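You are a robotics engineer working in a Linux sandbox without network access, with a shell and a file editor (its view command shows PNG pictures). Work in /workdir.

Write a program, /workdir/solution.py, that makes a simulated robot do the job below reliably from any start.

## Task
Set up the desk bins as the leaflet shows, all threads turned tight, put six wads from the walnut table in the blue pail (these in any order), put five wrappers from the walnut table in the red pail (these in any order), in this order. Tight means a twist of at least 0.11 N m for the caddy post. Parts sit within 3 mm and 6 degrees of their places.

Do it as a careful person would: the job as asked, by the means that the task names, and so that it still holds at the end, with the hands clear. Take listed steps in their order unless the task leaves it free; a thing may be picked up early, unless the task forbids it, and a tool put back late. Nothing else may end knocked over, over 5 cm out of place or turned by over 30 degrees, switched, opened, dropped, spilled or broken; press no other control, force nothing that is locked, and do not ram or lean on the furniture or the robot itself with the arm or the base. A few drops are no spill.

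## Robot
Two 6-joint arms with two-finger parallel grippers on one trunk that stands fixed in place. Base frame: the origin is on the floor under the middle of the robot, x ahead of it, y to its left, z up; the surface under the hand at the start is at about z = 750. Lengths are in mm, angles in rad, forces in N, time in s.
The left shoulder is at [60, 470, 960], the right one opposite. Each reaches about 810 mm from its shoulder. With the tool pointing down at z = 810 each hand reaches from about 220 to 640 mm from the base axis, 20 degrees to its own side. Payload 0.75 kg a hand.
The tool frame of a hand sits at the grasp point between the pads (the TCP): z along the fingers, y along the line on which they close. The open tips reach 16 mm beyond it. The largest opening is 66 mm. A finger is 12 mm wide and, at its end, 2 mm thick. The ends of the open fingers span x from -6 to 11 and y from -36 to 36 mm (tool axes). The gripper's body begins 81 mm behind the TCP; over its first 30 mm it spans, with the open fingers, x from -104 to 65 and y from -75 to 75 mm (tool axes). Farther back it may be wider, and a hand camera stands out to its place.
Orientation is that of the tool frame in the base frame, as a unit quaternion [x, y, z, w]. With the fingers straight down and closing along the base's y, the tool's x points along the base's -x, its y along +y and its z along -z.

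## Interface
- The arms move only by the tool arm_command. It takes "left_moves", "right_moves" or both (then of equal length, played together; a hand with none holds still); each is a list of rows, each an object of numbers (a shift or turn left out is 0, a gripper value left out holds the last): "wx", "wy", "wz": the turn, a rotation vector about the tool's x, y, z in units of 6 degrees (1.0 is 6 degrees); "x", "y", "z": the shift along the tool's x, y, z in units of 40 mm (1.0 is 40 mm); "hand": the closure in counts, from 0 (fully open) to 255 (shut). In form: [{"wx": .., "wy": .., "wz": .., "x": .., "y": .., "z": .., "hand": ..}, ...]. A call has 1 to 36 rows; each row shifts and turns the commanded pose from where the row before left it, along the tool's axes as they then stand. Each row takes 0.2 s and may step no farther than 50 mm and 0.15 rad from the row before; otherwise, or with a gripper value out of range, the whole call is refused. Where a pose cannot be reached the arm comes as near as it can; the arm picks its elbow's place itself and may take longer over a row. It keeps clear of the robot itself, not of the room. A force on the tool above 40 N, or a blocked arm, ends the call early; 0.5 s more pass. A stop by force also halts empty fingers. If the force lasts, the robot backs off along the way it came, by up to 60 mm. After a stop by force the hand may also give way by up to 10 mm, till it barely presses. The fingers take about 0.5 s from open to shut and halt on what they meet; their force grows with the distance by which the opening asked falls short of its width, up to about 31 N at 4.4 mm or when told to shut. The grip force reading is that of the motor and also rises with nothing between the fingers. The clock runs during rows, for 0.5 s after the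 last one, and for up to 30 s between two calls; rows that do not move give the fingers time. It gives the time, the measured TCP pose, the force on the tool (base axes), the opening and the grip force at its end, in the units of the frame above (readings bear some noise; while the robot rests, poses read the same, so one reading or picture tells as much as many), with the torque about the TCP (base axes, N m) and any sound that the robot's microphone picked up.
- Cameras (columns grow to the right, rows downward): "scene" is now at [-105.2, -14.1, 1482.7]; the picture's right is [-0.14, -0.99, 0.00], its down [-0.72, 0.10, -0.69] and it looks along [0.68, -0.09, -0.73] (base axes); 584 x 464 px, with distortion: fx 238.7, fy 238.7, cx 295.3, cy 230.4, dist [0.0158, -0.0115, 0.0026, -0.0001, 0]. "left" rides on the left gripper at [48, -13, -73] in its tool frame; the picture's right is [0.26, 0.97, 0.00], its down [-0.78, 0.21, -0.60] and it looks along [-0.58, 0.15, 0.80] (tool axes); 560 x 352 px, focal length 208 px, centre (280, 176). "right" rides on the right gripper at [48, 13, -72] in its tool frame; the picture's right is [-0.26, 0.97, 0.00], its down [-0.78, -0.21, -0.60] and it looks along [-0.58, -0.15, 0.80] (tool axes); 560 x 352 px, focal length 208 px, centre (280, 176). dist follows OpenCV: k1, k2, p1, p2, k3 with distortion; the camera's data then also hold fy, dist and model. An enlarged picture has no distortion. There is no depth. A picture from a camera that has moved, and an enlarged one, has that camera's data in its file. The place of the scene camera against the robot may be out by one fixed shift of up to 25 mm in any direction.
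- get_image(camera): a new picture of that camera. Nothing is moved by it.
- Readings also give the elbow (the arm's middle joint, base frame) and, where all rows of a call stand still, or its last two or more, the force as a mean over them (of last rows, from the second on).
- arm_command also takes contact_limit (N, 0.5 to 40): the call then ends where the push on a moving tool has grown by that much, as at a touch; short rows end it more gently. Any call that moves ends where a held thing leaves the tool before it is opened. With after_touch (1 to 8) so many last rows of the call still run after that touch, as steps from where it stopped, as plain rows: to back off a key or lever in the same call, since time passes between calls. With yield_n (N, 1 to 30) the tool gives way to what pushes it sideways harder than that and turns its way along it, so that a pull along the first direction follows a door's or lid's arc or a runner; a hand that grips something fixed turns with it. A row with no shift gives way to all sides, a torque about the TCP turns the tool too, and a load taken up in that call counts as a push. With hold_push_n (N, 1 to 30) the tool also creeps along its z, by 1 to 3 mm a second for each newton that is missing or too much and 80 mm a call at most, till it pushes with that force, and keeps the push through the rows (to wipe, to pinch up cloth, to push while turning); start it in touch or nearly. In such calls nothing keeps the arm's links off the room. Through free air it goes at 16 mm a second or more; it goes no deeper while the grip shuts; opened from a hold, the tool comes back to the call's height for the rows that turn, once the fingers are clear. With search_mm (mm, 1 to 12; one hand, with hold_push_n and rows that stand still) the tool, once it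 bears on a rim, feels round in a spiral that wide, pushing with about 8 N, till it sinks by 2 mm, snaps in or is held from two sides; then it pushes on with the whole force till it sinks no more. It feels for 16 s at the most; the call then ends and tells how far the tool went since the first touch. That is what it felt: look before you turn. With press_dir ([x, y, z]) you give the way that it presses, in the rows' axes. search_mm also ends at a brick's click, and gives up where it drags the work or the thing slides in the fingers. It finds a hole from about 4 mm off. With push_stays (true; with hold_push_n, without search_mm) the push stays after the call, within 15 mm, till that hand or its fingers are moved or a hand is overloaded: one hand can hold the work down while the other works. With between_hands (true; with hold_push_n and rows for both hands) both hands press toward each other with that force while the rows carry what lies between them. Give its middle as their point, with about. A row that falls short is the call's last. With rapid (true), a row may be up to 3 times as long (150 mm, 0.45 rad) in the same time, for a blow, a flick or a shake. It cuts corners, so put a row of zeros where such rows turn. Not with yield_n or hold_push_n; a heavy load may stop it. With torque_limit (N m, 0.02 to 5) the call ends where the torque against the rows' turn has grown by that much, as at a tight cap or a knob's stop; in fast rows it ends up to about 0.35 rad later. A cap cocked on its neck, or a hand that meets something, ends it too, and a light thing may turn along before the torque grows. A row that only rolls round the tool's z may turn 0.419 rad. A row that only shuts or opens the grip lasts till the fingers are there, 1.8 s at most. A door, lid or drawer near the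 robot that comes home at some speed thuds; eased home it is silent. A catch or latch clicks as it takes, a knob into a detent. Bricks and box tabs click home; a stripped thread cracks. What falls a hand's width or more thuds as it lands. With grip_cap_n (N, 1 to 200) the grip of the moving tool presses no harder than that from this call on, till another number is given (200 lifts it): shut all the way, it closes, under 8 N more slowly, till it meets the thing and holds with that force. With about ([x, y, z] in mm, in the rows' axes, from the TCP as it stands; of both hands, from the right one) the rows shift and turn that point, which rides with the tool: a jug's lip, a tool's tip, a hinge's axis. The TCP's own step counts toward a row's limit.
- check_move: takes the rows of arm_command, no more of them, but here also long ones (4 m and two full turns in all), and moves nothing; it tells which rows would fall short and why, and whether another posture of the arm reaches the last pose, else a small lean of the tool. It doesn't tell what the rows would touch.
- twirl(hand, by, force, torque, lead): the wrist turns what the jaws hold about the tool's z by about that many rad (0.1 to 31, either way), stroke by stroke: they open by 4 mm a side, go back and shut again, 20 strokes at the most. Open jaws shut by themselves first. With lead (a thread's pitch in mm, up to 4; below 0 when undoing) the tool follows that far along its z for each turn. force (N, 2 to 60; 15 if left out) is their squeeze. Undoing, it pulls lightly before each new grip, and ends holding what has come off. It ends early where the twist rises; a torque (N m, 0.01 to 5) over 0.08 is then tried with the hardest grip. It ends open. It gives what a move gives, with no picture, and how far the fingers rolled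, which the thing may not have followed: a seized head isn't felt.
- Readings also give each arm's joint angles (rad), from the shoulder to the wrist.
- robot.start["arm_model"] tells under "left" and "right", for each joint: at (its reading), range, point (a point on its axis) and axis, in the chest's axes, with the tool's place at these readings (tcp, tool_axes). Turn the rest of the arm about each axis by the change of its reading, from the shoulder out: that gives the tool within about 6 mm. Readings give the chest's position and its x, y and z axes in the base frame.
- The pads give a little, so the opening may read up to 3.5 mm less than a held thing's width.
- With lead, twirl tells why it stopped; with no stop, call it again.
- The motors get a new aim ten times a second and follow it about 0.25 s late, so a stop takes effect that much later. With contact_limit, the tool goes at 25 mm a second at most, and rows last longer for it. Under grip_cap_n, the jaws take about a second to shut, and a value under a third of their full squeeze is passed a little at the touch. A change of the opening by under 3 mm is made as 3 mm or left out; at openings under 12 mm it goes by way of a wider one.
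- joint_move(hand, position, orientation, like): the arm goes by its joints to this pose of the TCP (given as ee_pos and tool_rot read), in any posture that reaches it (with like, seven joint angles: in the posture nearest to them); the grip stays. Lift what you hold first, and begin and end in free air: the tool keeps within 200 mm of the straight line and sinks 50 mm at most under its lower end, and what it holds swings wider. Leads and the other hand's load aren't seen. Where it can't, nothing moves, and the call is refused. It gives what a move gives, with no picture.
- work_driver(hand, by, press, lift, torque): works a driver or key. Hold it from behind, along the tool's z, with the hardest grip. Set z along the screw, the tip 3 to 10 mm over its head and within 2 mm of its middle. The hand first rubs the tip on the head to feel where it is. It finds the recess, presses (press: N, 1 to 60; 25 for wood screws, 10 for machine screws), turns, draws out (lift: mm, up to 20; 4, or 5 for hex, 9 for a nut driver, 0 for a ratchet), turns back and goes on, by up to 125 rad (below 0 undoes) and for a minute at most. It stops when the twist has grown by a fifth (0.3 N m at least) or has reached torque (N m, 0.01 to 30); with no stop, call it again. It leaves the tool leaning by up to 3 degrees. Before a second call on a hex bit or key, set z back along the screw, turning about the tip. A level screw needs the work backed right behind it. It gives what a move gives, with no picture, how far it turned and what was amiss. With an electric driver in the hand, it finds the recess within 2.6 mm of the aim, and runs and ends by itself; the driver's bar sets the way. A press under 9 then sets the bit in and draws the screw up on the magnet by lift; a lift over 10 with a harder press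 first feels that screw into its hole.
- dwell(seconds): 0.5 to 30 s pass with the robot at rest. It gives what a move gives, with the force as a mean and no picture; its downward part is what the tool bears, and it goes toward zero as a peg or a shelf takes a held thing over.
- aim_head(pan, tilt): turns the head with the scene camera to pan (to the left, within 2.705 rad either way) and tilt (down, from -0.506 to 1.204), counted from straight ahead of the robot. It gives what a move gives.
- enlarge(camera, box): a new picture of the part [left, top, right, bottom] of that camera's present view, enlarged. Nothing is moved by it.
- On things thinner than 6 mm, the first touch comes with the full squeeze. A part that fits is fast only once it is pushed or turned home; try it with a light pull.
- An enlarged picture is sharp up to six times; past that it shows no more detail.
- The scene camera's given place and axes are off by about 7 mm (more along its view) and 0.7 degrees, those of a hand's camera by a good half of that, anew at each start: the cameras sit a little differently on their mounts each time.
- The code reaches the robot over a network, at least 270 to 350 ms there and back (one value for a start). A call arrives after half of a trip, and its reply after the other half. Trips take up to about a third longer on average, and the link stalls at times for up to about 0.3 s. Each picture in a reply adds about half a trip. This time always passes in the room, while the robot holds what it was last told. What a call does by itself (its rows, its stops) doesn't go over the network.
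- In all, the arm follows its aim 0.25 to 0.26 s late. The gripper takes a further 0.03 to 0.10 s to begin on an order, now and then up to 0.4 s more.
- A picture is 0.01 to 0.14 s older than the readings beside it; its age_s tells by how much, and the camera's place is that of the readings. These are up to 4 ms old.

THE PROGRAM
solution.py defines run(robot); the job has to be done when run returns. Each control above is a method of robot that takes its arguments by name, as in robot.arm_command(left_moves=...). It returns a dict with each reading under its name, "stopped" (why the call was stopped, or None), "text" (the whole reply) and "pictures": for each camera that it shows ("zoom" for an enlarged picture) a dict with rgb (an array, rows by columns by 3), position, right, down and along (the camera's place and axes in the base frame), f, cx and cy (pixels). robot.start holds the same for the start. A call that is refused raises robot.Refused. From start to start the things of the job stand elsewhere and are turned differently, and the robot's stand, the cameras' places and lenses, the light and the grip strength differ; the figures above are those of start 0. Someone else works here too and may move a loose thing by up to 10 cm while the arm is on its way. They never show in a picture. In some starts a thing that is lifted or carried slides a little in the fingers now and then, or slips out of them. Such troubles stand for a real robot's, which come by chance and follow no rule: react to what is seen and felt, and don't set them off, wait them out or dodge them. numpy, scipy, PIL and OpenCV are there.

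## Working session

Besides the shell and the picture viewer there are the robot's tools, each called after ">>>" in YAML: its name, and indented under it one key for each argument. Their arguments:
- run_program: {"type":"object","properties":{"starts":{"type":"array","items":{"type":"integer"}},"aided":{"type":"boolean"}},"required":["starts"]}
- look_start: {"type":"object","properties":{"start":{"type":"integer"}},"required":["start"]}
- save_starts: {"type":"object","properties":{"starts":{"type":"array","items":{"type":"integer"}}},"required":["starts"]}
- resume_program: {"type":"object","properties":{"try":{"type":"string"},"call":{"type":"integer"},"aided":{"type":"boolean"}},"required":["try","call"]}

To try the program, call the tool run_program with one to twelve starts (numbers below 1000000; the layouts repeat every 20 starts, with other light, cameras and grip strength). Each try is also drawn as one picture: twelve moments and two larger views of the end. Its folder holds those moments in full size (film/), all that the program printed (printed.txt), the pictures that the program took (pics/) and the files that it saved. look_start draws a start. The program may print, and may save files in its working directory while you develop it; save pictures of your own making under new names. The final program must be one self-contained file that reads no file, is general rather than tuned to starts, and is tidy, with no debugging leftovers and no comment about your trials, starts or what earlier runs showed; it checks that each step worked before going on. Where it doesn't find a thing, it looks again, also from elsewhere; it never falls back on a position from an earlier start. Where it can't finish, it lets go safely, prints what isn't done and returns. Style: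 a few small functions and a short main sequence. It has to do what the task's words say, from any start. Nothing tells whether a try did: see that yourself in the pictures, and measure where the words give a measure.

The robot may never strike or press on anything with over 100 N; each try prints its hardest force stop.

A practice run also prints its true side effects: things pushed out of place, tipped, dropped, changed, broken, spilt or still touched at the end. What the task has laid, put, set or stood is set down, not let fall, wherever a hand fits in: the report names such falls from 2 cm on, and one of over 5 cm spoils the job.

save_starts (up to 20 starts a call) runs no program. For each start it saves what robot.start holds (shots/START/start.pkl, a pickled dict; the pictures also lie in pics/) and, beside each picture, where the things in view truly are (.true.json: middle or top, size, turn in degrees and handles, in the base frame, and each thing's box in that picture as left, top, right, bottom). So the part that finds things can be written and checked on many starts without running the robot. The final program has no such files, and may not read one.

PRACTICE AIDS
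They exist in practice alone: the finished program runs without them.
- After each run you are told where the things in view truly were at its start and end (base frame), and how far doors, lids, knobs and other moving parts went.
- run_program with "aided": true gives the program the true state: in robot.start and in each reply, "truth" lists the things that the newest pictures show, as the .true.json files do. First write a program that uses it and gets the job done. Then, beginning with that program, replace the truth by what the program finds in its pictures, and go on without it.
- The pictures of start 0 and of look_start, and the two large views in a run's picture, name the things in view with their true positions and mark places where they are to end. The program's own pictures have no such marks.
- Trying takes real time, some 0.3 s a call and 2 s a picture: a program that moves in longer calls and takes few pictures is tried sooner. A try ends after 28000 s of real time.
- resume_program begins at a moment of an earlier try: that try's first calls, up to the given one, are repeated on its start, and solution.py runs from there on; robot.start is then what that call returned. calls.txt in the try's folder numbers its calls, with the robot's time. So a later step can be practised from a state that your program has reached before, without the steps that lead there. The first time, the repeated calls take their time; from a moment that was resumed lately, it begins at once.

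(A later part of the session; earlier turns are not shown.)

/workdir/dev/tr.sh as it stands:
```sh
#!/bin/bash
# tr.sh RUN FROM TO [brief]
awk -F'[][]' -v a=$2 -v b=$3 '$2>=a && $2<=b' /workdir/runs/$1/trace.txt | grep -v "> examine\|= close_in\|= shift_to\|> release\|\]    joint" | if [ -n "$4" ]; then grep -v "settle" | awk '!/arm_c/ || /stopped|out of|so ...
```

>>> run_program:
  starts: [159,70,170,171,172,173,174,175,176,177,178,179]

```text
start 159: the program ran to its end; ended at 1506 s after 865 calls; force stops 0; side effects: none; picture: runs/092_start159/film.png
truly, at the start (base frame, mm): bin caddy middle [549.0, -165.0, 765.0], turned -93.0 degrees; blue pail middle [634.0, 78.0, 810.0], turned -163.0 degrees; blue sign middle [445.0, -542.0, 779.0], turned -100.0 degrees; red pail middle [667.0, -406.0, 810.0], turned -78.0 degrees; red sign middle [411.0, -536.0, 779.0], turned -100.0 degrees; caddy post middle [480.0, -548.0, 834.0], turned 80.0 degrees; carrying knob middle [311.0, 253.0, 767.0], turned 12.0 degrees; yellow pail ring middle [720.0, 292.0, 758.0], turned -65.0 degrees; green pail ring middle [664.0, -601.0, 758.0], turned -129.0 degrees; wad middle [353.0, -372.0, 762.0], turned 125.0 degrees; wad middle [346.0, -266.0, 763.0], turned -19.0 degrees; wad middle [337.0, -587.0, 763.0], turned -158.0 degrees; wad middle [490.0, 124.0, 762.0], turned -113.0 degrees; wad middle [415.0, -152.0, 763.0], turned -15.0 degrees; wad middle [545.0, 405.0, 761.0], turned -171.0 degrees; wrapper middle [348.0, -488.0, 760.0], turned 87.0 degrees
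truly, at the end (base frame, mm): bin caddy middle [343.0, -19.0, 765.0], turned -93.0 degrees; blue pail middle [361.0, 60.0, 818.0], turned -91.0 degrees; blue sign middle [286.0, 64.0, 779.0], turned -93.0 degrees; red pail middle [354.0, -98.0, 818.0], turned -89.0 degrees; red sign middle [278.0, -96.0, 779.0], turned -93.0 degrees; caddy post middle [357.0, -19.0, 842.0], turned 86.0 degrees; carrying knob middle [357.0, -19.0, 923.0], turned -81.0 degrees; yellow pail ring middle [361.0, 60.0, 874.0], turned -71.0 degrees; green pail ring middle [354.0, -98.0, 874.0], turned -39.0 degrees; wad middle [370.0, 57.0, 775.0], turned -170.0 degrees; blue pail top [361.0, 60.0, 762.0], turned -91.0 degrees; wad middle [347.0, 84.0, 774.0], turned 56.0 degrees; wad middle [381.0, 85.0, 781.0], turned 103.0 degrees; wad middle [386.0, 34.0, 779.0], turned 44.0 degrees; wrapper middle [368.0, -81.0, 779.0], turned -37.0 degrees; red pail top [354.0, -98.0, 762.0], turned -89.0 degrees
[701] trouble bin_piece wad blue pail : the wad is no longer where it was
[865] DONE

start 70: the program ran to its end; ended at 1510 s after 932 calls; force stops 0; side effects: none; picture: runs/092_start70/film.png
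truly, at the start (base frame, mm): bin caddy middle [569.0, -34.0, 765.0], turned -84.0 degrees; blue pail middle [620.0, 235.0, 810.0], turned 38.0 degrees; blue sign middle [350.0, -390.0, 779.0], turned -75.0 degrees; red pail middle [602.0, -286.0, 810.0], turned -87.0 degrees; red sign middle [316.0, -399.0, 779.0], turned -75.0 degrees; caddy post middle [384.0, -381.0, 834.0], turned 105.0 degrees; carrying knob middle [294.0, 415.0, 767.0], turned -42.0 degrees; yellow pail ring middle [690.0, 446.0, 758.0], turned 16.0 degrees; green pail ring middle [593.0, -465.0, 758.0], turned -36.0 degrees; wad middle [484.0, 176.0, 762.0], turned 36.0 degrees; wad middle [354.0, -129.0, 763.0], turned 28.0 degrees; wad middle [440.0, -117.0, 763.0], turned -72.0 degrees; wad middle [374.0, 73.0, 763.0], turned 152.0 degrees; wad middle [293.0, 68.0, 762.0], turned -62.0 degrees; wad middle [327.0, 335.0, 761.0], turned 158.0 degrees; wrapper middle [469.0, -275.0, 760.0], turned 2.0 degrees
truly, at the end (base frame, mm): bin caddy middle [340.0, 2.0, 765.0], turned -92.0 degrees; blue pail middle [358.0, 82.0, 818.0], turned -89.0 degrees; blue sign middle [282.0, 83.0, 779.0], turned -91.0 degrees; red pail middle [351.0, -79.0, 818.0], turned -93.0 degrees; red sign middle [276.0, -75.0, 779.0], turned -92.0 degrees; caddy post middle [354.0, 1.0, 842.0], turned -139.0 degrees; carrying knob middle [354.0, 1.0, 923.0], turned 159.0 degrees; yellow pail ring middle [358.0, 82.0, 874.0], turned -44.0 degrees; green pail ring middle [351.0, -79.0, 874.0], turned 55.0 degrees; wad middle [327.0, 89.0, 780.0], turned 49.0 degrees; blue pail top [358.0, 82.0, 762.0], turned -89.0 degrees; wad middle [390.0, 94.0, 782.0], turned 126.0 degrees; wad middle [339.0, 56.0, 779.0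], turned 161.0 degrees; wad middle [357.0, 114.0, 777.0], turned -172.0 degrees; wad middle [362.0, 84.0, 796.0], turned -84.0 degrees; wad middle [359.0, 81.0, 773.0], turned 167.0 degrees
[374] trouble mount knob . : the fingers missed the knob
[932] DONE

start 170: the program ran to its end; ended at 1652 s after 956 calls; force stops 0; side effects: none; picture: runs/092_start170/film.png
truly, at the start (base frame, mm): bin caddy middle [569.0, -34.0, 765.0], turned -84.0 degrees; blue pail middle [620.0, 235.0, 810.0], turned 38.0 degrees; blue sign middle [350.0, -390.0, 779.0], turned -75.0 degrees; red pail middle [602.0, -286.0, 810.0], turned -87.0 degrees; red sign middle [316.0, -399.0, 779.0], turned -75.0 degrees; caddy post middle [384.0, -381.0, 834.0], turned 105.0 degrees; carrying knob middle [294.0, 415.0, 767.0], turned -42.0 degrees; yellow pail ring middle [690.0, 446.0, 758.0], turned 16.0 degrees; green pail ring middle [593.0, -465.0, 758.0], turned -36.0 degrees; wad middle [484.0, 176.0, 762.0], turned 36.0 degrees; wad middle [354.0, -129.0, 763.0], turned 28.0 degrees; wad middle [440.0, -117.0, 763.0], turned -72.0 degrees; wad middle [374.0, 73.0, 763.0], turned 152.0 degrees; wad middle [293.0, 68.0, 762.0], turned -62.0 degrees; wad middle [327.0, 335.0, 761.0], turned 158.0 degrees; wrapper middle [469.0, -275.0, 760.0], turned 2.0 degrees
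truly, at the end (base frame, mm): bin caddy middle [338.0, -4.0, 765.0], turned -91.0 degrees; blue pail middle [355.0, 77.0, 818.0], turned -91.0 degrees; blue sign middle [279.0, 77.0, 779.0], turned -91.0 degrees; red pail middle [352.0, -85.0, 818.0], turned -92.0 degrees; red sign middle [276.0, -82.0, 779.0], turned -91.0 degrees; caddy post middle [352.0, -4.0, 842.0], turned -31.0 degrees; carrying knob middle [352.0, -4.0, 923.0], turned -12.0 degrees; yellow pail ring middle [355.0, 77.0, 874.0], turned -73.0 degrees; green pail ring middle [352.0, -85.0, 874.0], turned 50.0 degrees; wad middle [350.0, 78.0, 797.0], turned 42.0 degrees; blue pail top [355.0, 77.0, 762.0], turned -91.0 degrees; wad middle [385.0, 90.0, 779.0], turned -74.0 degrees; wad middle [322.0, 83.0, 779.0], turned -110.0 degrees; wad middle [344.0, 76.0, 821.0], turned -148.0 degrees; wad middle [350.0, 109.0, 777.0], turned -1.0 degrees; wad middle [355.0, 75.0, 773.0], turned 128.0 degrees
[822] trouble bin_strays wad blue pail : the wad is no longer where it was
[836] trouble bin_strays wad blue pail : the wad is no longer where it was
[956] DONE

start 171: the program ran to its end; ended at 1646 s after 969 calls; force stops 0; side effects: none; picture: runs/092_start171/film.png
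truly, at the start (base frame, mm): bin caddy middle [597.0, -102.0, 765.0], turned -102.0 degrees; blue pail middle [662.0, 147.0, 810.0], turned -92.0 degrees; blue sign middle [492.0, -552.0, 779.0], turned -91.0 degrees; red pail middle [748.0, -345.0, 810.0], turned 3.0 degrees; red sign middle [457.0, -551.0, 779.0], turned -91.0 degrees; caddy post middle [527.0, -553.0, 834.0], turned 89.0 degrees; carrying knob middle [491.0, 274.0, 767.0], turned 58.0 degrees; yellow pail ring middle [736.0, 311.0, 758.0], turned 7.0 degrees; green pail ring middle [720.0, -522.0, 758.0], turned 152.0 degrees; wad middle [487.0, -441.0, 763.0], turned -136.0 degrees; wad middle [458.0, -199.0, 762.0], turned -91.0 degrees; wad middle [481.0, 124.0, 761.0], turned -79.0 degrees; wad middle [278.0, -391.0, 763.0], turned -36.0 degrees; wad middle [423.0, -305.0, 762.0], turned -68.0 degrees; wad middle [324.0, 41.0, 763.0], turned 61.0 degrees; wrapper middle [385.0, -423.0, 760.0], turned 162.0 degrees
truly, at the end (base frame, mm): bin caddy middle [337.0, 3.0, 765.0], turned -92.0 degrees; blue pail middle [354.0, 83.0, 818.0], turned -91.0 degrees; blue sign middle [279.0, 85.0, 779.0], turned -92.0 degrees; red pail middle [349.0, -76.0, 818.0], turned -92.0 degrees; red sign middle [273.0, -74.0, 779.0], turned -92.0 degrees; caddy post middle [351.0, 2.0, 842.0], turned -75.0 degrees; carrying knob middle [351.0, 2.0, 923.0], turned -34.0 degrees; yellow pail ring middle [354.0, 83.0, 874.0], turned 5.0 degrees; green pail ring middle [349.0, -76.0, 874.0], turned -124.0 degrees; wad middle [339.0, 54.0, 778.0], turned -27.0 degrees; blue pail top [354.0, 83.0, 762.0], turned -91.0 degrees; wad middle [344.0, 86.0, 773.0], turned -50.0 degrees; wad middle [378.0, 66.0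, 775.0], turned -147.0 degrees; wad middle [380.0, 100.0, 779.0], turned 160.0 degrees; wad middle [344.0, 113.0, 785.0], turned 41.0 degrees; wad middle [364.0, 79.0, 794.0], turned -119.0 degrees
[808] trouble bin_piece wad blue pail : the wad has slipped out of the fingers
[857] trouble bin_strays wad blue pail : the wad is no longer where it was
[969] DONE

start 172: the program ran to its end; ended at 1712 s after 986 calls; force stops 0; side effects: none; picture: runs/092_start172/film.png
truly, at the start (base frame, mm): bin caddy middle [548.0, 138.0, 765.0], turned -86.0 degrees; blue pail middle [610.0, 420.0, 810.0], turned -93.0 degrees; blue sign middle [444.0, -240.0, 779.0], turned -83.0 degrees; red pail middle [618.0, -115.0, 810.0], turned -78.0 degrees; red sign middle [409.0, -244.0, 779.0], turned -83.0 degrees; caddy post middle [479.0, -236.0, 834.0], turned 97.0 degrees; carrying knob middle [285.0, 470.0, 767.0], turned -160.0 degrees; yellow pail ring middle [765.0, 590.0, 758.0], turned 92.0 degrees; green pail ring middle [593.0, -308.0, 758.0], turned -9.0 degrees; wad middle [401.0, 279.0, 761.0], turned -126.0 degrees; wad middle [300.0, -237.0, 762.0], turned -152.0 degrees; wad middle [414.0, -1.0, 763.0], turned -40.0 degrees; wad middle [396.0, 196.0, 763.0], turned -177.0 degrees; wad middle [669.0, 130.0, 763.0], turned -102.0 degrees; wad middle [335.0, 253.0, 762.0], turned 96.0 degrees; wrapper middle [339.0, -165.0, 760.0], turned -6.0 degrees
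truly, at the end (base frame, mm): bin caddy middle [349.0, -3.0, 765.0], turned -92.0 degrees; blue pail middle [366.0, 76.0, 818.0], turned -92.0 degrees; blue sign middle [291.0, 78.0, 779.0], turned -92.0 degrees; red pail middle [359.0, -82.0, 818.0], turned -93.0 degrees; red sign middle [286.0, -81.0, 779.0], turned -92.0 degrees; caddy post middle [363.0, -3.0, 842.0], turned -150.0 degrees; carrying knob middle [363.0, -3.0, 923.0], turned 18.0 degrees; yellow pail ring middle [366.0, 76.0, 874.0], turned -3.0 degrees; green pail ring middle [359.0, -82.0, 874.0], turned 50.0 degrees; wad middle [364.0, 65.0, 779.0], turned -9.0 degrees; blue pail top [366.0, 76.0, 762.0], turned -92.0 degrees; wad middle [358.0, 96.0, 775.0], turned -54.0 degrees; wad middle [354.0, 42.0, 779.0], turned 159.0 degrees; wad middle [398.0, 80.0, 774.0], turned 97.0 degrees; wad middle [377.0, 99.0, 793.0], turned 71.0 degrees; wad middle [387.0, 51.0, 791.0], turned 102.0 degrees
[169] trouble fetch_caddy 1 : the wrapper has slipped out of the fingers
[195] trouble fetch_caddy 1 : the wrapper has slipped out of the fingers
[764] trouble bin_piece wad blue pail : the wad is no longer where it was
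[828] trouble bin_piece wad blue pail : no further wad is to be had
[986] DONE

start 173: the program ran to its end; ended at 1325 s after 779 calls; force stops 0; side effects: none; picture: runs/092_start173/film.png
truly, at the start (base frame, mm): bin caddy middle [532.0, -54.0, 765.0], turned -92.0 degrees; blue pail middle [544.0, 191.0, 810.0], turned -90.0 degrees; blue sign middle [408.0, -463.0, 779.0], turned -107.0 degrees; red pail middle [613.0, -331.0, 810.0], turned -99.0 degrees; red sign middle [374.0, -453.0, 779.0], turned -107.0 degrees; caddy post middle [441.0, -473.0, 834.0], turned 73.0 degrees; carrying knob middle [434.0, 273.0, 767.0], turned -155.0 degrees; yellow pail ring middle [622.0, 403.0, 758.0], turned 112.0 degrees; green pail ring middle [682.0, -524.0, 758.0], turned 27.0 degrees; wad middle [319.0, 50.0, 762.0], turned -96.0 degrees; wad middle [669.0, 135.0, 762.0], turned -44.0 degrees; wad middle [673.0, -120.0, 763.0], turned -150.0 degrees; wad middle [301.0, 278.0, 761.0], turned 54.0 degrees; wad middle [403.0, -160.0, 763.0], turned -16.0 degrees; wad middle [390.0, 16.0, 763.0], turned -7.0 degrees; wrapper middle [324.0, -218.0, 759.0], turned 81.0 degrees
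truly, at the end (base frame, mm): bin caddy middle [339.0, -2.0, 765.0], turned -90.0 degrees; blue pail middle [354.0, 77.0, 818.0], turned -91.0 degrees; blue sign middle [277.0, 78.0, 779.0], turned -90.0 degrees; red pail middle [351.0, -82.0, 818.0], turned -88.0 degrees; red sign middle [278.0, -81.0, 779.0], turned -90.0 degrees; caddy post middle [353.0, -2.0, 842.0], turned -133.0 degrees; carrying knob middle [353.0, -2.0, 923.0], turned -154.0 degrees; yellow pail ring middle [354.0, 77.0, 874.0], turned 54.0 degrees; green pail ring middle [351.0, -82.0, 874.0], turned 116.0 degrees; wad middle [354.0, 77.0, 774.0], turned -19.0 degrees; blue pail top [354.0, 77.0, 762.0], turned -91.0 degrees; wad middle [365.0, 46.0, 778.0], turned 15.0 degrees; wad middle [336.0, 105.0, 778.0], turned -153.0 degrees; wad middle [356.0, 81.0, 797.0], turned -23.0 degrees; wad middle [324.0, 67.0, 779.0], turned -85.0 degrees; wad middle [375.0, 100.0, 778.0], turned 127.0 degrees
[779] DONE

start 174: the program ran to its end; ended at 1734 s after 1007 calls; force stops 0; side effects: none; picture: runs/092_start174/film.png
truly, at the start (base frame, mm): bin caddy middle [573.0, 38.0, 765.0], turned -92.0 degrees; blue pail middle [645.0, 327.0, 810.0], turned 91.0 degrees; blue sign middle [438.0, -366.0, 779.0], turned -84.0 degrees; red pail middle [560.0, -215.0, 810.0], turned -4.0 degrees; red sign middle [403.0, -370.0, 779.0], turned -84.0 degrees; caddy post middle [473.0, -362.0, 834.0], turned 96.0 degrees; carrying knob middle [351.0, 572.0, 767.0], turned 28.0 degrees; yellow pail ring middle [600.0, 507.0, 758.0], turned 136.0 degrees; green pail ring middle [776.0, -394.0, 758.0], turned -101.0 degrees; wad middle [300.0, 153.0, 763.0], turned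 -23.0 degrees; wad middle [591.0, -398.0, 763.0], turned 127.0 degrees; wad middle [424.0, -92.0, 763.0], turned -6.0 degrees; wad middle [416.0, -221.0, 762.0], turned 161.0 degrees; wad middle [418.0, 202.0, 762.0], turned 58.0 degrees; wad middle [403.0, 474.0, 761.0], turned -167.0 degrees; wrapper middle [353.0, 360.0, 760.0], turned -68.0 degrees
truly, at the end (base frame, mm): bin caddy middle [343.0, -1.0, 765.0], turned -91.0 degrees; blue pail middle [360.0, 81.0, 818.0], turned -92.0 degrees; blue sign middle [284.0, 81.0, 779.0], turned -91.0 degrees; red pail middle [357.0, -82.0, 818.0], turned -91.0 degrees; red sign middle [280.0, -79.0, 779.0], turned -92.0 degrees; caddy post middle [357.0, -1.0, 842.0], turned -175.0 degrees; carrying knob middle [357.0, -1.0, 923.0], turned -124.0 degrees; yellow pail ring middle [360.0, 81.0, 874.0], turned 45.0 degrees; green pail ring middle [357.0, -82.0, 874.0], turned -11.0 degrees; wad middle [356.0, 108.0, 777.0], turned -37.0 degrees; blue pail top [360.0, 81.0, 762.0], turned -92.0 degrees; wad middle [355.0, 88.0, 821.0], turned -33.0 degrees; wad middle [353.0, 70.0, 775.0], turned 124.0 degrees; wad middle [366.0, 78.0, 798.0], turned -108.0 degrees; wad middle [393.0, 78.0, 779.0], turned -85.0 degrees; wad middle [345.0, 115.0, 808.0], turned -144.0 degrees
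[1007] DONE

start 175: the program ran to its end; ended at 1779 s after 1046 calls; force stops 0; side effects: none; picture: runs/092_start175/film.png
truly, at the start (base frame, mm): bin caddy middle [541.0, 157.0, 765.0], turned -91.0 degrees; blue pail middle [634.0, 401.0, 810.0], turned 177.0 degrees; blue sign middle [434.0, -292.0, 779.0], turned -95.0 degrees; red pail middle [647.0, -117.0, 810.0], turned -102.0 degrees; red sign middle [399.0, -288.0, 779.0], turned -95.0 degrees; caddy post middle [468.0, -295.0, 834.0], turned 85.0 degrees; carrying knob middle [421.0, 554.0, 767.0], turned -155.0 degrees; yellow pail ring middle [680.0, 618.0, 758.0], turned 145.0 degrees; green pail ring middle [614.0, -313.0, 758.0], turned -69.0 degrees; wad middle [349.0, 365.0, 763.0], turned 144.0 degrees; wad middle [485.0, 469.0, 761.0], turned 6.0 degrees; wad middle [405.0, 88.0, 763.0], turned -40.0 degrees; wad middle [280.0, -22.0, 762.0], turned 23.0 degrees; wad middle [423.0, 252.0, 763.0], turned 94.0 degrees; wad middle [672.0, 171.0, 762.0], turned -73.0 degrees; wrapper middle [512.0, -44.0, 760.0], turned 173.0 degrees
truly, at the end (base frame, mm): bin caddy middle [351.0, 2.0, 765.0], turned -90.0 degrees; blue pail middle [366.0, 83.0, 818.0], turned -88.0 degrees; blue sign middle [290.0, 82.0, 779.0], turned -90.0 degrees; red pail middle [364.0, -80.0, 818.0], turned -93.0 degrees; red sign middle [289.0, -78.0, 779.0], turned -90.0 degrees; caddy post middle [365.0, 2.0, 842.0], turned 9.0 degrees; carrying knob middle [365.0, 2.0, 923.0], turned 145.0 degrees; yellow pail ring middle [366.0, 83.0, 874.0], turned 52.0 degrees; green pail ring middle [364.0, -80.0, 874.0], turned -12.0 degrees; wad middle [364.0, 83.0, 776.0], turned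 71.0 degrees; blue pail top [366.0, 83.0, 762.0], turned -88.0 degrees; wad middle [375.0, 116.0, 780.0], turned 161.0 degrees; wad middle [333.0, 93.0, 776.0], turned 80.0 degrees; wad middle [398.0, 83.0, 773.0], turned 103.0 degrees; wad middle [376.0, 51.0, 776.0], turned 19.0 degrees; wad middle [342.0, 57.0, 783.0], turned -35.0 degrees
[158] trouble fetch_caddy 1 : the wrapper is no longer where it was
[572] trouble owls_to_front 0.04 : the red pail's owl does not come to the front
[1046] DONE

start 176: the program ran to its end; ended at 1520 s after 872 calls; force stops 0; side effects: none; picture: runs/092_start176/film.png
truly, at the start (base frame, mm): bin caddy middle [578.0, -4.0, 765.0], turned -92.0 degrees; blue pail middle [613.0, 228.0, 810.0], turned -84.0 degrees; blue sign middle [339.0, -352.0, 779.0], turned -93.0 degrees; red pail middle [612.0, -289.0, 810.0], turned -5.0 degrees; red sign middle [304.0, -350.0, 779.0], turned -93.0 degrees; caddy post middle [374.0, -353.0, 834.0], turned 87.0 degrees; carrying knob middle [460.0, 440.0, 767.0], turned 117.0 degrees; yellow pail ring middle [780.0, 423.0, 758.0], turned -106.0 degrees; green pail ring middle [595.0, -478.0, 758.0], turned -75.0 degrees; wad middle [332.0, 330.0, 761.0], turned 63.0 degrees; wad middle [346.0, -442.0, 763.0], turned 155.0 degrees; wad middle [396.0, 112.0, 763.0], turned -31.0 degrees; wad middle [337.0, -55.0, 762.0], turned -136.0 degrees; wad middle [318.0, 238.0, 762.0], turned -4.0 degrees; wad middle [330.0, 24.0, 763.0], turned -64.0 degrees; wrapper middle [360.0, -214.0, 759.0], turned 109.0 degrees
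truly, at the end (base frame, mm): bin caddy middle [341.0, 0.0, 765.0], turned -91.0 degrees; blue pail middle [358.0, 81.0, 818.0], turned -89.0 degrees; blue sign middle [282.0, 81.0, 779.0], turned -91.0 degrees; red pail middle [353.0, -82.0, 818.0], turned -90.0 degrees; red sign middle [280.0, -78.0, 779.0], turned -91.0 degrees; caddy post middle [355.0, 0.0, 842.0], turned 121.0 degrees; carrying knob middle [355.0, 0.0, 923.0], turned 89.0 degrees; yellow pail ring middle [358.0, 81.0, 874.0], turned -133.0 degrees; green pail ring middle [353.0, -82.0, 874.0], turned 13.0 degrees; wad middle [362.0, 113.0, 777.0], turned -3.0 degrees; blue pail top [358.0, 81.0, 762.0], turned -89.0 degrees; wad middle [357.0, 78.0, 774.0], turned 136.0 degrees; wad middle [353.0, 86.0, 798.0], turned -30.0 degrees; wad middle [387.0, 86.0, 780.0], turned -28.0 degrees; wad middle [322.0, 78.0, 784.0], turned 99.0 degrees; wad middle [384.0, 106.0, 805.0], turned -39.0 degrees
[292] trouble mount knob . : the knob is no longer where it was
[744] trouble bin_strays wad blue pail : the wad is no longer where it was
[758] trouble bin_strays wad blue pail : the wad is no longer where it was
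[872] DONE

start 177: the program ran to its end; ended at 1463 s after 809 calls; force stops 1, the hardest at 40 N; side effects: none; picture: runs/092_start177/film.png
truly, at the start (base frame, mm): bin caddy middle [499.0, 137.0, 765.0], turned -75.0 degrees; blue pail middle [595.0, 381.0, 810.0], turned -86.0 degrees; blue sign middle [477.0, -308.0, 779.0], turned -101.0 degrees; red pail middle [595.0, -105.0, 810.0], turned -90.0 degrees; red sign middle [442.0, -302.0, 779.0], turned -101.0 degrees; caddy post middle [511.0, -315.0, 834.0], turned 79.0 degrees; carrying knob middle [439.0, 533.0, 767.0], turned 95.0 degrees; yellow pail ring middle [553.0, 656.0, 758.0], turned 162.0 degrees; green pail ring middle [620.0, -258.0, 758.0], turned -91.0 degrees; wad middle [478.0, -402.0, 763.0], turned -172.0 degrees; wad middle [422.0, -160.0, 762.0], turned 4.0 degrees; wad middle [376.0, -280.0, 763.0], turned 178.0 degrees; wad middle [558.0, 518.0, 762.0], turned 61.0 degrees; wad middle [360.0, 429.0, 763.0], turned -124.0 degrees; wrapper middle [442.0, 411.0, 760.0], turned -102.0 degrees; wrapper middle [299.0, 102.0, 760.0], turned -12.0 degrees
truly, at the end (base frame, mm): bin caddy middle [346.0, 5.0, 765.0], turned -91.0 degrees; blue pail middle [361.0, 84.0, 818.0], turned -91.0 degrees; blue sign middle [286.0, 85.0, 779.0], turned -91.0 degrees; red pail middle [358.0, -76.0, 818.0], turned -91.0 degrees; red sign middle [284.0, -74.0, 779.0], turned -91.0 degrees; caddy post middle [360.0, 5.0, 842.0], turned -151.0 degrees; carrying knob middle [360.0, 5.0, 923.0], turned 94.0 degrees; yellow pail ring middle [361.0, 84.0, 874.0], turned 42.0 degrees; green pail ring middle [358.0, -76.0, 874.0], turned -35.0 degrees; wad middle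 [361.0, 91.0, 796.0], turned 25.0 degrees; blue pail top [361.0, 84.0, 762.0], turned -91.0 degrees; wad middle [349.0, 82.0, 775.0], turned 125.0 degrees; wad middle [389.0, 96.0, 774.0], turned -72.0 degrees; wad middle [374.0, 60.0, 779.0], turned -78.0 degrees; wad middle [393.0, 74.0, 803.0], turned -46.0 degrees; wrapper middle [344.0, -98.0, 782.0], turned -35.0 degrees
[73] trouble fetch_caddy 1 : the wrapper has slipped out of the fingers
[809] DONE

start 178: the program ran to its end; ended at 1728 s after 974 calls; force stops 0; side effects: none; picture: runs/092_start178/film.png
truly, at the start (base frame, mm): bin caddy middle [560.0, -64.0, 765.0], turned -92.0 degrees; blue pail middle [631.0, 233.0, 810.0], turned 83.0 degrees; blue sign middle [445.0, -480.0, 779.0], turned -77.0 degrees; red pail middle [595.0, -305.0, 810.0], turned -90.0 degrees; red sign middle [411.0, -488.0, 779.0], turned -77.0 degrees; caddy post middle [479.0, -472.0, 834.0], turned 103.0 degrees; carrying knob middle [519.0, 252.0, 767.0], turned -67.0 degrees; yellow pail ring middle [620.0, 456.0, 758.0], turned 49.0 degrees; green pail ring middle [597.0, -489.0, 758.0], turned -82.0 degrees; wad middle [426.0, 99.0, 763.0], turned -164.0 degrees; wad middle [433.0, -66.0, 763.0], turned 93.0 degrees; wad middle [362.0, 340.0, 762.0], turned 39.0 degrees; wad middle [283.0, -421.0, 762.0], turned -67.0 degrees; wad middle [298.0, 70.0, 761.0], turned 0.0 degrees; wad middle [481.0, -327.0, 763.0], turned 105.0 degrees; wrapper middle [512.0, 158.0, 760.0], turned 11.0 degrees
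truly, at the end (base frame, mm): bin caddy middle [354.0, 13.0, 765.0], turned -93.0 degrees; blue pail middle [371.0, 90.0, 818.0], turned -94.0 degrees; blue sign middle [297.0, 94.0, 779.0], turned -93.0 degrees; red pail middle [364.0, -70.0, 818.0], turned -96.0 degrees; red sign middle [289.0, -64.0, 779.0], turned -93.0 degrees; caddy post middle [368.0, 12.0, 842.0], turned -170.0 degrees; carrying knob middle [368.0, 12.0, 923.0], turned -101.0 degrees; yellow pail ring middle [371.0, 90.0, 874.0], turned -23.0 degrees; green pail ring middle [364.0, -70.0, 874.0], turned 8.0 degrees; wad middle [372.0, 85.0, 773.0], turned -41.0 degrees; blue pail top [371.0, 90.0, 762.0], turned -94.0 degrees; wad middle [391.0, 111.0, 780.0], turned -165.0 degrees; wad middle [363.0, 57.0, 779.0], turned 167.0 degrees; wad middle [338.0, 101.0, 777.0], turned 77.0 degrees; wad middle [404.0, 80.0, 786.0], turned -104.0 degrees; wrapper middle [355.0, -54.0, 795.0], turned 52.0 degrees
[974] DONE

start 179: the program ran to its end; ended at 1656 s after 897 calls; force stops 0; side effects: none; picture: runs/092_start179/film.png
truly, at the start (base frame, mm): bin caddy middle [549.0, -164.0, 765.0], turned -93.0 degrees; blue pail middle [634.0, 78.0, 810.0], turned -163.0 degrees; blue sign middle [446.0, -542.0, 779.0], turned -100.0 degrees; red pail middle [667.0, -406.0, 810.0], turned -78.0 degrees; red sign middle [411.0, -536.0, 779.0], turned -100.0 degrees; caddy post middle [480.0, -548.0, 834.0], turned 80.0 degrees; carrying knob middle [311.0, 253.0, 767.0], turned 12.0 degrees; yellow pail ring middle [719.0, 292.0, 758.0], turned -65.0 degrees; green pail ring middle [665.0, -601.0, 758.0], turned -129.0 degrees; wad middle [353.0, -372.0, 762.0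], turned 125.0 degrees; blue pail top [634.0, 78.0, 754.0], turned -163.0 degrees; wad middle [346.0, -266.0, 763.0], turned -19.0 degrees; wad middle [338.0, -587.0, 763.0], turned -158.0 degrees; wad middle [490.0, 124.0, 762.0], turned -113.0 degrees; wad middle [415.0, -152.0, 763.0], turned -15.0 degrees; wrapper middle [348.0, -488.0, 760.0], turned 88.0 degrees
truly, at the end (base frame, mm): bin caddy middle [342.0, -9.0, 765.0], turned -89.0 degrees; blue pail middle [356.0, 72.0, 818.0], turned -91.0 degrees; blue sign middle [280.0, 69.0, 779.0], turned -88.0 degrees; red pail middle [359.0, -89.0, 818.0], turned -90.0 degrees; red sign middle [283.0, -90.0, 779.0], turned -89.0 degrees; caddy post middle [356.0, -9.0, 842.0], turned 1.0 degrees; carrying knob middle [356.0, -9.0, 923.0], turned 76.0 degrees; yellow pail ring middle [356.0, 72.0, 874.0], turned -127.0 degrees; green pail ring middle [359.0, -89.0, 874.0], turned -37.0 degrees; wad middle [356.0, 69.0, 775.0], turned -161.0 degrees; blue pail top [356.0, 72.0, 762.0], turned -91.0 degrees; wad middle [338.0, 98.0, 777.0], turned 42.0 degrees; wad middle [347.0, 70.0, 799.0], turned 84.0 degrees; wad middle [390.0, 67.0, 783.0], turned 82.0 degrees; wad middle [371.0, 100.0, 785.0], turned -111.0 degrees; wrapper middle [377.0, -59.0, 776.0], turned -35.0 degrees
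[303] trouble mount knob . : the fingers missed the knob
[859] trouble bin_piece wrapper red pail : the wrapper has slipped out of the fingers
[897] DONE
```

```bash
cd /workdir; dev/tables.py 092; grep -n -B12 -A6 "stopped\|Stopped\|force on" runs/092_start177/trace.txt | grep -v "contact_limit.*touch" | grep -n -i -B14 -A8 "above 40\|40 N" | cut -c1-230 | head -60
```

```text
1-56-[62] > close_in left wrapper . <[ 0.   0.  18.5] y0.0 t0.0>
2-57-[63]    arm_c l n=14  p=[293.7 104.9 833.8] F=[-2.   2.9  0.6] w=65.9 T=0.01 t=109.2
3-58-[63] > examine left wrapper
4-59-[64] = examine left wrapper -> True 0.0s
5-60-[65]    arm_c l n=4  p=[294.6 106.  793.7] F=[ 0.1 -0.3  1.8] w=65.9 T=0.04 t=111.4
6-61-[65]   settle [-1.8  0.6 -0.4  0.1  0.   0.2] -> [-1.8  0.6 -0.4  0.1  0.   0.2] 0
7-62-[65]   trim [0.0, 0.0] obs [0.65, -0.08]
8-63-[66]    arm_c l n=5 {'contact_limit': 10} p=[295.9 105.2 766.1] F=[-3.1  3.7  4.2] w=65.9 T=-0.04 t=113.6
9-64-[67]    arm_c l n=1  p=[296.2 104.8 766.1] F=[-2.1  5.3  7.7] w=65.6 T=-0.16 t=114.7
10-65-[68]    arm_c l n=1 {'grip_cap_n': 12} p=[297.4 105.5 765.6] F=[-2.7  4.4  9.4] w=40.0 T=-0.02 t=119.0
11-66-[68]   weigh [0.0, 0.0] -> [0.18, -0.23]
12-67-[69]    arm_c l n=1  p=[298.2 104.9 766.1] F=[-1.5  3.4 -0.5] w=40.0 T=-0.03 t=120.6
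13:68:[70]    arm_c l n=1 {'grip_cap_n': 20} p=[299.6 101.6 774.6] F=[-1.4  0.9  6.8] w=31.3 T=0.02 t=122.0 stopped in row 1 (left hand): the force on the tool passed its limit at 40 N (the readings are from after the stop); the c
14-69-[70] = close_in left wrapper . <[ 0.   0.  18.5] y0.0 t0.0> -> True 0.1s
15-70:[71]    arm_c l n=4  p=[299.3 102.5 784. ] F=[-0.7  0.8 -2.8] w=0.0 T=0.0 t=123.7 stopped in row 4 (left hand): the held thing left the tool; the commanded pose is now the measured one
16-71-[72]    arm_c l n=1  p=[299.1 102.3 784.1] F=[ 0.6 -0.2  0.3] w=15.9 T=-0.03 t=125.0
17-72-[73]    arm_c l n=4  p=[299.1 103.5 826.8] F=[ 1.4 -0.4 -2.9] w=15.9 T=0.02 t=126.7
18-73-[73] ! shift_to the wrapper has slipped out of the fingers
19-74-[73] ! clear_lane the wrapper has slipped out of the fingers
20-75-[73] ## trouble fetch_caddy 1 : the wrapper has slipped out of the fingers
21-76-[73] checkpoint trouble 73
```

View /tmp/m.png

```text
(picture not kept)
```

```bash
cd /workdir && grep -n "sight_owl\|lead_to\|STEP turn\|STEP check the owls\|##" runs/092_start175/trace.txt | grep -v "> sight" | cut -c1-170 | sed -n 1,60p; grep -h "= tighten" runs/092_*/trace.txt | cut -c1-80
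```

```text
245:[158] ## trouble fetch_caddy 1 : the wrapper is no longer where it was
304:[201] > lead_to caddy . <[346.   0. 750.] y-90.0 t0.0>
326:[214] = lead_to caddy . <[346.   0. 750.] y-90.0 t0.0> -> True 0.2s
497:[350] = sight_owl blue pail -> False 0.0s
558:[386] = sight_owl red pail -> True 0.0s
599:[419] STEP turn the owls to the front
602:[420] = sight_owl blue pail -> False 0.0s
603:[420] > lead_to blue pail . <[366.6  83.3 758. ] y-180.0 t0.0>
623:[431] = lead_to blue pail . <[366.6  83.3 758. ] y-180.0 t0.0> -> True 0.2s
628:[434] = sight_owl blue pail -> False 0.0s
629:[434] > lead_to blue pail . <[367.3  84.  758. ] y-180.0 t0.0>
649:[445] = lead_to blue pail . <[367.3  84.  758. ] y-180.0 t0.0> -> True 0.2s
654:[448] = sight_owl blue pail -> True 0.0s
655:[448] > lead_to blue pail . <[367.2  84.5 758. ] y-90.2 t0.0>
675:[459] = lead_to blue pail . <[367.2  84.5 758. ] y-90.2 t0.0> -> True 0.2s
680:[462] = sight_owl blue pail -> True 0.0s
683:[463] = sight_owl red pail -> True 0.0s
684:[463] > lead_to red pail . <[364.8 -76.9 758. ] y-90.2 t0.0>
704:[474] = lead_to red pail . <[364.8 -76.9 758. ] y-90.2 t0.0> -> True 0.2s
709:[477] = sight_owl red pail -> True 0.0s
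710:[477] > lead_to red pail . <[366.1 -76.  758. ] y-90.2 t0.0>
730:[488] = lead_to red pail . <[366.1 -76.  758. ] y-90.2 t0.0> -> True 0.2s
735:[491] = sight_owl red pail -> True 0.0s
736:[491] > lead_to red pail . <[366.7 -79.4 758. ] y-90.2 t0.0>
756:[502] = lead_to red pail . <[366.7 -79.4 758. ] y-90.2 t0.0> -> True 0.2s
761:[505] = sight_owl red pail -> True 0.0s
762:[505] > lead_to red pail . <[365.5 -75.6 758. ] y-90.2 t0.0>
782:[516] = lead_to red pail . <[365.5 -75.6 758. ] y-90.2 t0.0> -> True 0.2s
787:[519] = sight_owl red pail -> True 0.0s
788:[519] > lead_to red pail . <[365.4 -75.9 758. ] y-90.2 t0.0>
808:[530] = lead_to red pail . <[365.4 -75.9 758. ] y-90.2 t0.0> -> True 0.2s
813:[533] = sight_owl red pail -> True 0.0s
814:[533] > lead_to red pail . <[366.7 -76.2 758. ] y-90.2 t0.0>
834:[544] = lead_to red pail . <[366.7 -76.2 758. ] y-90.2 t0.0> -> True 0.2s
839:[547] = sight_owl red pail -> True 0.0s
840:[547] > lead_to red pail . <[365.5 -77.1 758. ] y-90.2 t0.0>
860:[558] = lead_to red pail . <[365.5 -77.1 758. ] y-90.2 t0.0> -> True 0.2s
865:[561] = sight_owl red pail -> True 0.0s
866:[561] > lead_to red pail . <[367.4 -77.5 758. ] y-90.2 t0.0>
886:[572] = lead_to red pail . <[367.4 -77.5 758. ] y-90.2 t0.0> -> True 0.2s
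887:[572] ## trouble owls_to_front 0.04 : the red pail's owl does not come to the front
895:[579] = sight_owl blue pail -> True 0.0s
898:[580] = sight_owl red pail -> True 0.0s
1040:[673] STEP check the owls
1045:[676] = sight_owl blue pail -> True 0.0s
1048:[677] = sight_owl red pail -> True 0.0s
1176:[769] STEP check the owls again
1179:[770] = sight_owl blue pail -> True 0.0s
1182:[771] = sight_owl red pail -> True 0.0s
1571:[1041] STEP check the owls a last time
1576:[1044] = sight_owl blue pail -> True 0.0s
1579:[1045] = sight_owl red pail -> True 0.0s
1581:[1046] ## DONE
[278] = tighten right 0.01 -> 0.25 0.0s
[319] = tighten right 0.04 -> 0.25 0.0s
[293] = tighten right 0.03 -> 0.24 0.0s
[324] = tighten right 0.02 -> 0.06 0.1s
[354] = tighten right 0.02 -> 0.05 0.1s
[371] = tighten right 0.02 -> 0.27 0.0s
[266] = tighten right 0.03 -> 0.24 0.0s
[340] = tighten right 0.03 -> 0.25 0.0s
[310] = tighten right 0.01 -> 0.26 0.0s
[281] = tighten right 0.04 -> 0.26 0.0s
[268] = tighten right 0.03 -> 0.25 0.0s
[312] = tighten right 0.04 -> 0.25 0.0s
[283] = tighten right 0.01 -> 0.26 0.0s
[337] = tighten right 0.03 -> 0.06 0.1s
[353] = tighten right 0.03 -> 0.29 0.0s
```

```bash
cd /workdir && sed -n 683,900p runs/092_start175/trace.txt | grep "close_in.*->\|fit red\|n=.*w=[0-9]\.\|n=.*w=1" | cut -c1-175 | head -70
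```

```text
[466]   fit red pail <[363.7 -76.3 758. ] y-95.8 t0.0> d [-1.   0.6  0.  -0.  -0.  -0. ] share 1.00
[470]    arm_c r n=1 {'grip_cap_n': 200} p=[308.  -87.  869.3] F=[1.1 1.6 7.4] w=2.4 T=-0.13 t=823.9
[470] = close_in right red pail . <[ 16.8 -53.7 113. ] y-165.0 t4.4> -> True 0.1s
[471]    arm_c r n=2  p=[310.5 -92.3 869.6] F=[ 2.7  4.7 -0.3] w=2.4 T=-0.04 t=825.2
[472]    arm_c r n=1  p=[310.9 -92.7 869.8] F=[ 1.   1.9 -1.9] w=2.4 T=-0.07 t=826.2
[477]   fit red pail <[366.1 -76.  758. ] y-90.2 t0.0> d [1.3 0.9 0.  0.  0.  0. ] share 0.98
[480]   fit red pail <[364.9 -75.5 758. ] y-86.7 t0.0> d [-1.2  0.5  0.   0.  -0.  -0. ] share 0.98
[484]    arm_c r n=1 {'grip_cap_n': 200} p=[309.9 -61.3 871.1] F=[0.  1.1 5.1] w=2.5 T=0.01 t=845.3
[484] = close_in right red pail . <[-16.8 -53.7 113. ] y-15.0 t4.4> -> True 0.1s
[485]    arm_c r n=2  p=[311.4 -58.9 872.8] F=[-3.2 -5.  -0.9] w=2.5 T=-0.02 t=846.5
[486]    arm_c r n=1  p=[311.6 -59.  871. ] F=[ 0.8 -0.8  1.1] w=2.5 T=-0.01 t=847.5
[491]   fit red pail <[366.7 -79.4 758. ] y-90.2 t0.0> d [ 0.6 -3.5  0.   0.   0.   0. ] share 0.98
[494]   fit red pail <[365.5 -79.  758. ] y-93.0 t0.0> d [-1.2  0.4 -0.  -0.   0.  -0. ] share 0.99
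[498]    arm_c r n=1 {'grip_cap_n': 200} p=[ 315.8 -106.2  870.5] F=[-2.4 -2.5  1.9] w=1.9 T=0.0 t=866.8
[498] = close_in right red pail . <[ 30.1 -47.5 113. ] y-150.0 t4.4> -> True 0.1s
[499]    arm_c r n=2  p=[ 316.8 -106.6  870.5] F=[ 2.8  4.7 -0.5] w=1.9 T=0.05 t=868.0
[500]    arm_c r n=1  p=[ 317.1 -106.8  870.6] F=[ 0.8  1.9 -1.8] w=1.9 T=-0.01 t=869.0
[505]   fit red pail <[365.5 -75.6 758. ] y-90.2 t0.0> d [-1.1  3.8  0.   0.   0.  -0. ] share 0.98
[508]   fit red pail <[364.6 -75.3 758. ] y-87.1 t0.0> d [-0.9  0.3  0.  -0.   0.  -0. ] share 0.99
[512]    arm_c r n=1 {'grip_cap_n': 200} p=[418.2 -88.2 869.8] F=[ 1.  -0.1  7.4] w=2.5 T=0.22 t=888.0
[512] = close_in right red pail . <[ 16.8  53.7 113. ] y165.0 t4.4> -> True 0.1s
[513]    arm_c r n=2  p=[417.7 -89.8 869.8] F=[4.7 4.9 2.9] w=2.5 T=0.28 t=889.2
[514]    arm_c r n=1  p=[417.1 -90.8 870.4] F=[-1.7 -2.6 -2.7] w=2.5 T=0.14 t=890.2
[519]   fit red pail <[365.4 -75.9 758. ] y-90.2 t0.0> d [-0.1 -0.2  0.   0.   0.   0. ] share 0.98
[522]   fit red pail <[364.3 -75.6 758. ] y-92.7 t0.0> d [-1.1  0.3  0.  -0.   0.   0. ] share 1.00
[526]    arm_c r n=1 {'grip_cap_n': 200} p=[417.4 -94.3 871.7] F=[-0.9 -0.8  6.6] w=2.5 T=0.16 t=909.9
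[526] = close_in right red pail . <[ 16.8  53.7 113. ] y165.0 t4.4> -> True 0.1s
[527]    arm_c r n=2  p=[418.2 -93.4 872.6] F=[-5.6 -6.3 -1.3] w=2.5 T=0.02 t=911.1
[528]    arm_c r n=1  p=[418.6 -93.1 872.1] F=[-1.4 -2.7  4.5] w=2.5 T=0.1 t=912.1
[533]   fit red pail <[366.7 -76.2 758. ] y-90.2 t0.0> d [ 1.3 -0.3  0.   0.   0.   0. ] share 0.98
[536]   fit red pail <[365.3 -76.  758. ] y-92.7 t0.0> d [-1.3  0.2  0.   0.  -0.   0. ] share 0.95
[540]    arm_c r n=1 {'grip_cap_n': 200} p=[308.3 -71.5 870.1] F=[-0.5  0.9  5.2] w=2.9 T=-0.06 t=932.6
[540] = close_in right red pail . <[ -2.3 -56.2 113. ] y-0.0 t4.4> -> True 0.1s
[541]    arm_c r n=1  p=[307.9 -71.8 870.2] F=[2.5 5.2 2.4] w=2.9 T=0.01 t=933.6
[542]    arm_c r n=1  p=[307.3 -72.3 870.3] F=[ 4.   6.1 -1.1] w=2.9 T=0.0 t=934.6
[547]   fit red pail <[365.5 -77.1 758. ] y-90.2 t0.0> d [-1.2 -0.9  0.   0.   0.   0. ] share 0.98
[550]   fit red pail <[364.4 -76.7 758. ] y-93.3 t0.0> d [-1.1  0.4  0.  -0.   0.  -0. ] share 1.00
[554]    arm_c r n=1 {'grip_cap_n': 200} p=[417.3 -95.9 870.5] F=[1.6 0.7 7.2] w=2.5 T=0.13 t=954.3
[554] = close_in right red pail . <[ 16.8  53.7 113. ] y165.0 t4.4> -> True 0.1s
[555]    arm_c r n=2  p=[419.  -94.7 871.7] F=[-5.3 -5.2 -1.4] w=2.5 T=-0.04 t=955.5
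[556]    arm_c r n=1  p=[419.  -94.4 871.1] F=[-1.1 -1.8  3.4] w=2.5 T=0.02 t=956.5
[561]   fit red pail <[367.4 -77.5 758. ] y-90.2 t0.0> d [ 1.9 -0.5  0.   0.   0.   0. ] share 0.98
[564]   fit red pail <[366.1 -77.4 758. ] y-93.3 t0.0> d [-1.3  0.1  0.   0.   0.   0. ] share 1.00
[568]    arm_c r n=1 {'grip_cap_n': 200} p=[309.6 -86.5 869.8] F=[ 0.1 -0.1  5.5] w=2.9 T=0.0 t=977.0
[568] = close_in right red pail . <[ 12.3 -54.9 113. ] y15.0 t4.4> -> True 0.1s
[569]    arm_c r n=2  p=[310.2 -87.3 870.2] F=[2.3 4.  2.3] w=2.9 T=-0.12 t=978.2
[570]    arm_c r n=1  p=[309.6 -88.1 870.1] F=[ 3.   3.1 -2.5] w=2.9 T=-0.06 t=979.3
[580]   fit red pail <[366.3 -77.8 758. ] y-90.1 t0.0> d [ 1.9 -0.6  0.   0.   0.   0. ] share 0.99
```

```bash
cd /workdir && W=170 dev/tr.sh 092_start172 750 850 | grep -v "arm_c\|joint\|fit caddy" | head -70
```

```text
[752] weigh [-0.21, 0.12] -> [-0.33, 0.17]
[755] > put_in_pail left blue pail
[755] > way_into left blue pail 43.00
[755] = way_into left blue pail 43.00 -> (a(18, 6),<[364.7 76.4 882. ] y127.7 t8.0>,.) 0.4s
[762] checkpoint put wad 4 in the blue pail 762
[762] STEP put wad 5 in the blue pail
[762] > close_in left wad . <[ 0. 0. 19.9] y-45.0 t40.0>
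[764] ! examine the wad is no longer where it was
[764] ! close_in the wad is no longer where it was
[764] ## trouble bin_piece wad blue pail : the wad is no longer where it was
[764] checkpoint trouble 764
[764] > recover
[771] > close_in right wad . <[ 0. 0. 18.5] y0.0 t0.0>
[774] = examine right wad -> True 0.1s
[775] settle [-0.3 -0.5 -0.8 0. -0. -0.3] -> [-0.3 -0.5 -0.8 0. -0. -0.3] 0
[775] trim [0.0, 0.0] obs [0.44, -0.01]
[779] weigh [0.0, 0.0] -> [0.01, -0.0]
[782] > put_in_pail right blue pail
[782] > way_into right blue pail 38.80
[782] = way_into right blue pail 38.80 -> (a(18, 6),<[365. 76.5 882. ] y76.4 t16.0>,.) 0.5s
[789] checkpoint put wad 5 in the blue pail 789
[789] STEP put wad 6 in the blue pail
[789] > seek wad blue pail a(9, 4, 4)
[796] > look_down_on <[520. 0. 750.] y0.0 t0.0>
[798] > look_down_on <[340. 290. 750.] y0.0 t0.0>
[800] > look_down_on <[ 340. -290. 750.] y0.0 t0.0>
[804] > look_down_on <[600. 280. 750.] y0.0 t0.0>
[808] > look_down_on <[ 600. -280. 750.] y0.0 t0.0>
[812] > look_down_on <[360. 540. 750.] y0.0 t0.0>
[816] > look_down_on <[ 360. -540. 750.] y0.0 t0.0>
[820] > look_down_on <[620. 540. 750.] y0.0 t0.0>
[824] > look_down_on <[ 620. -540. 750.] y0.0 t0.0>
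[828] = seek wad blue pail a(9, 4, 4) -> False 2.1s
[828] ## trouble bin_piece wad blue pail : no further wad is to be had
[828] checkpoint trouble 828
[828] > recover
[835] > seek wad blue pail a(9, 4, 4)
[840] > look_down_on <[520. 0. 750.] y0.0 t0.0>
[842] > look_down_on <[340. 290. 750.] y0.0 t0.0>
[844] > look_down_on <[ 340. -290. 750.] y0.0 t0.0>
[848] > look_down_on <[600. 280. 750.] y0.0 t0.0>
```

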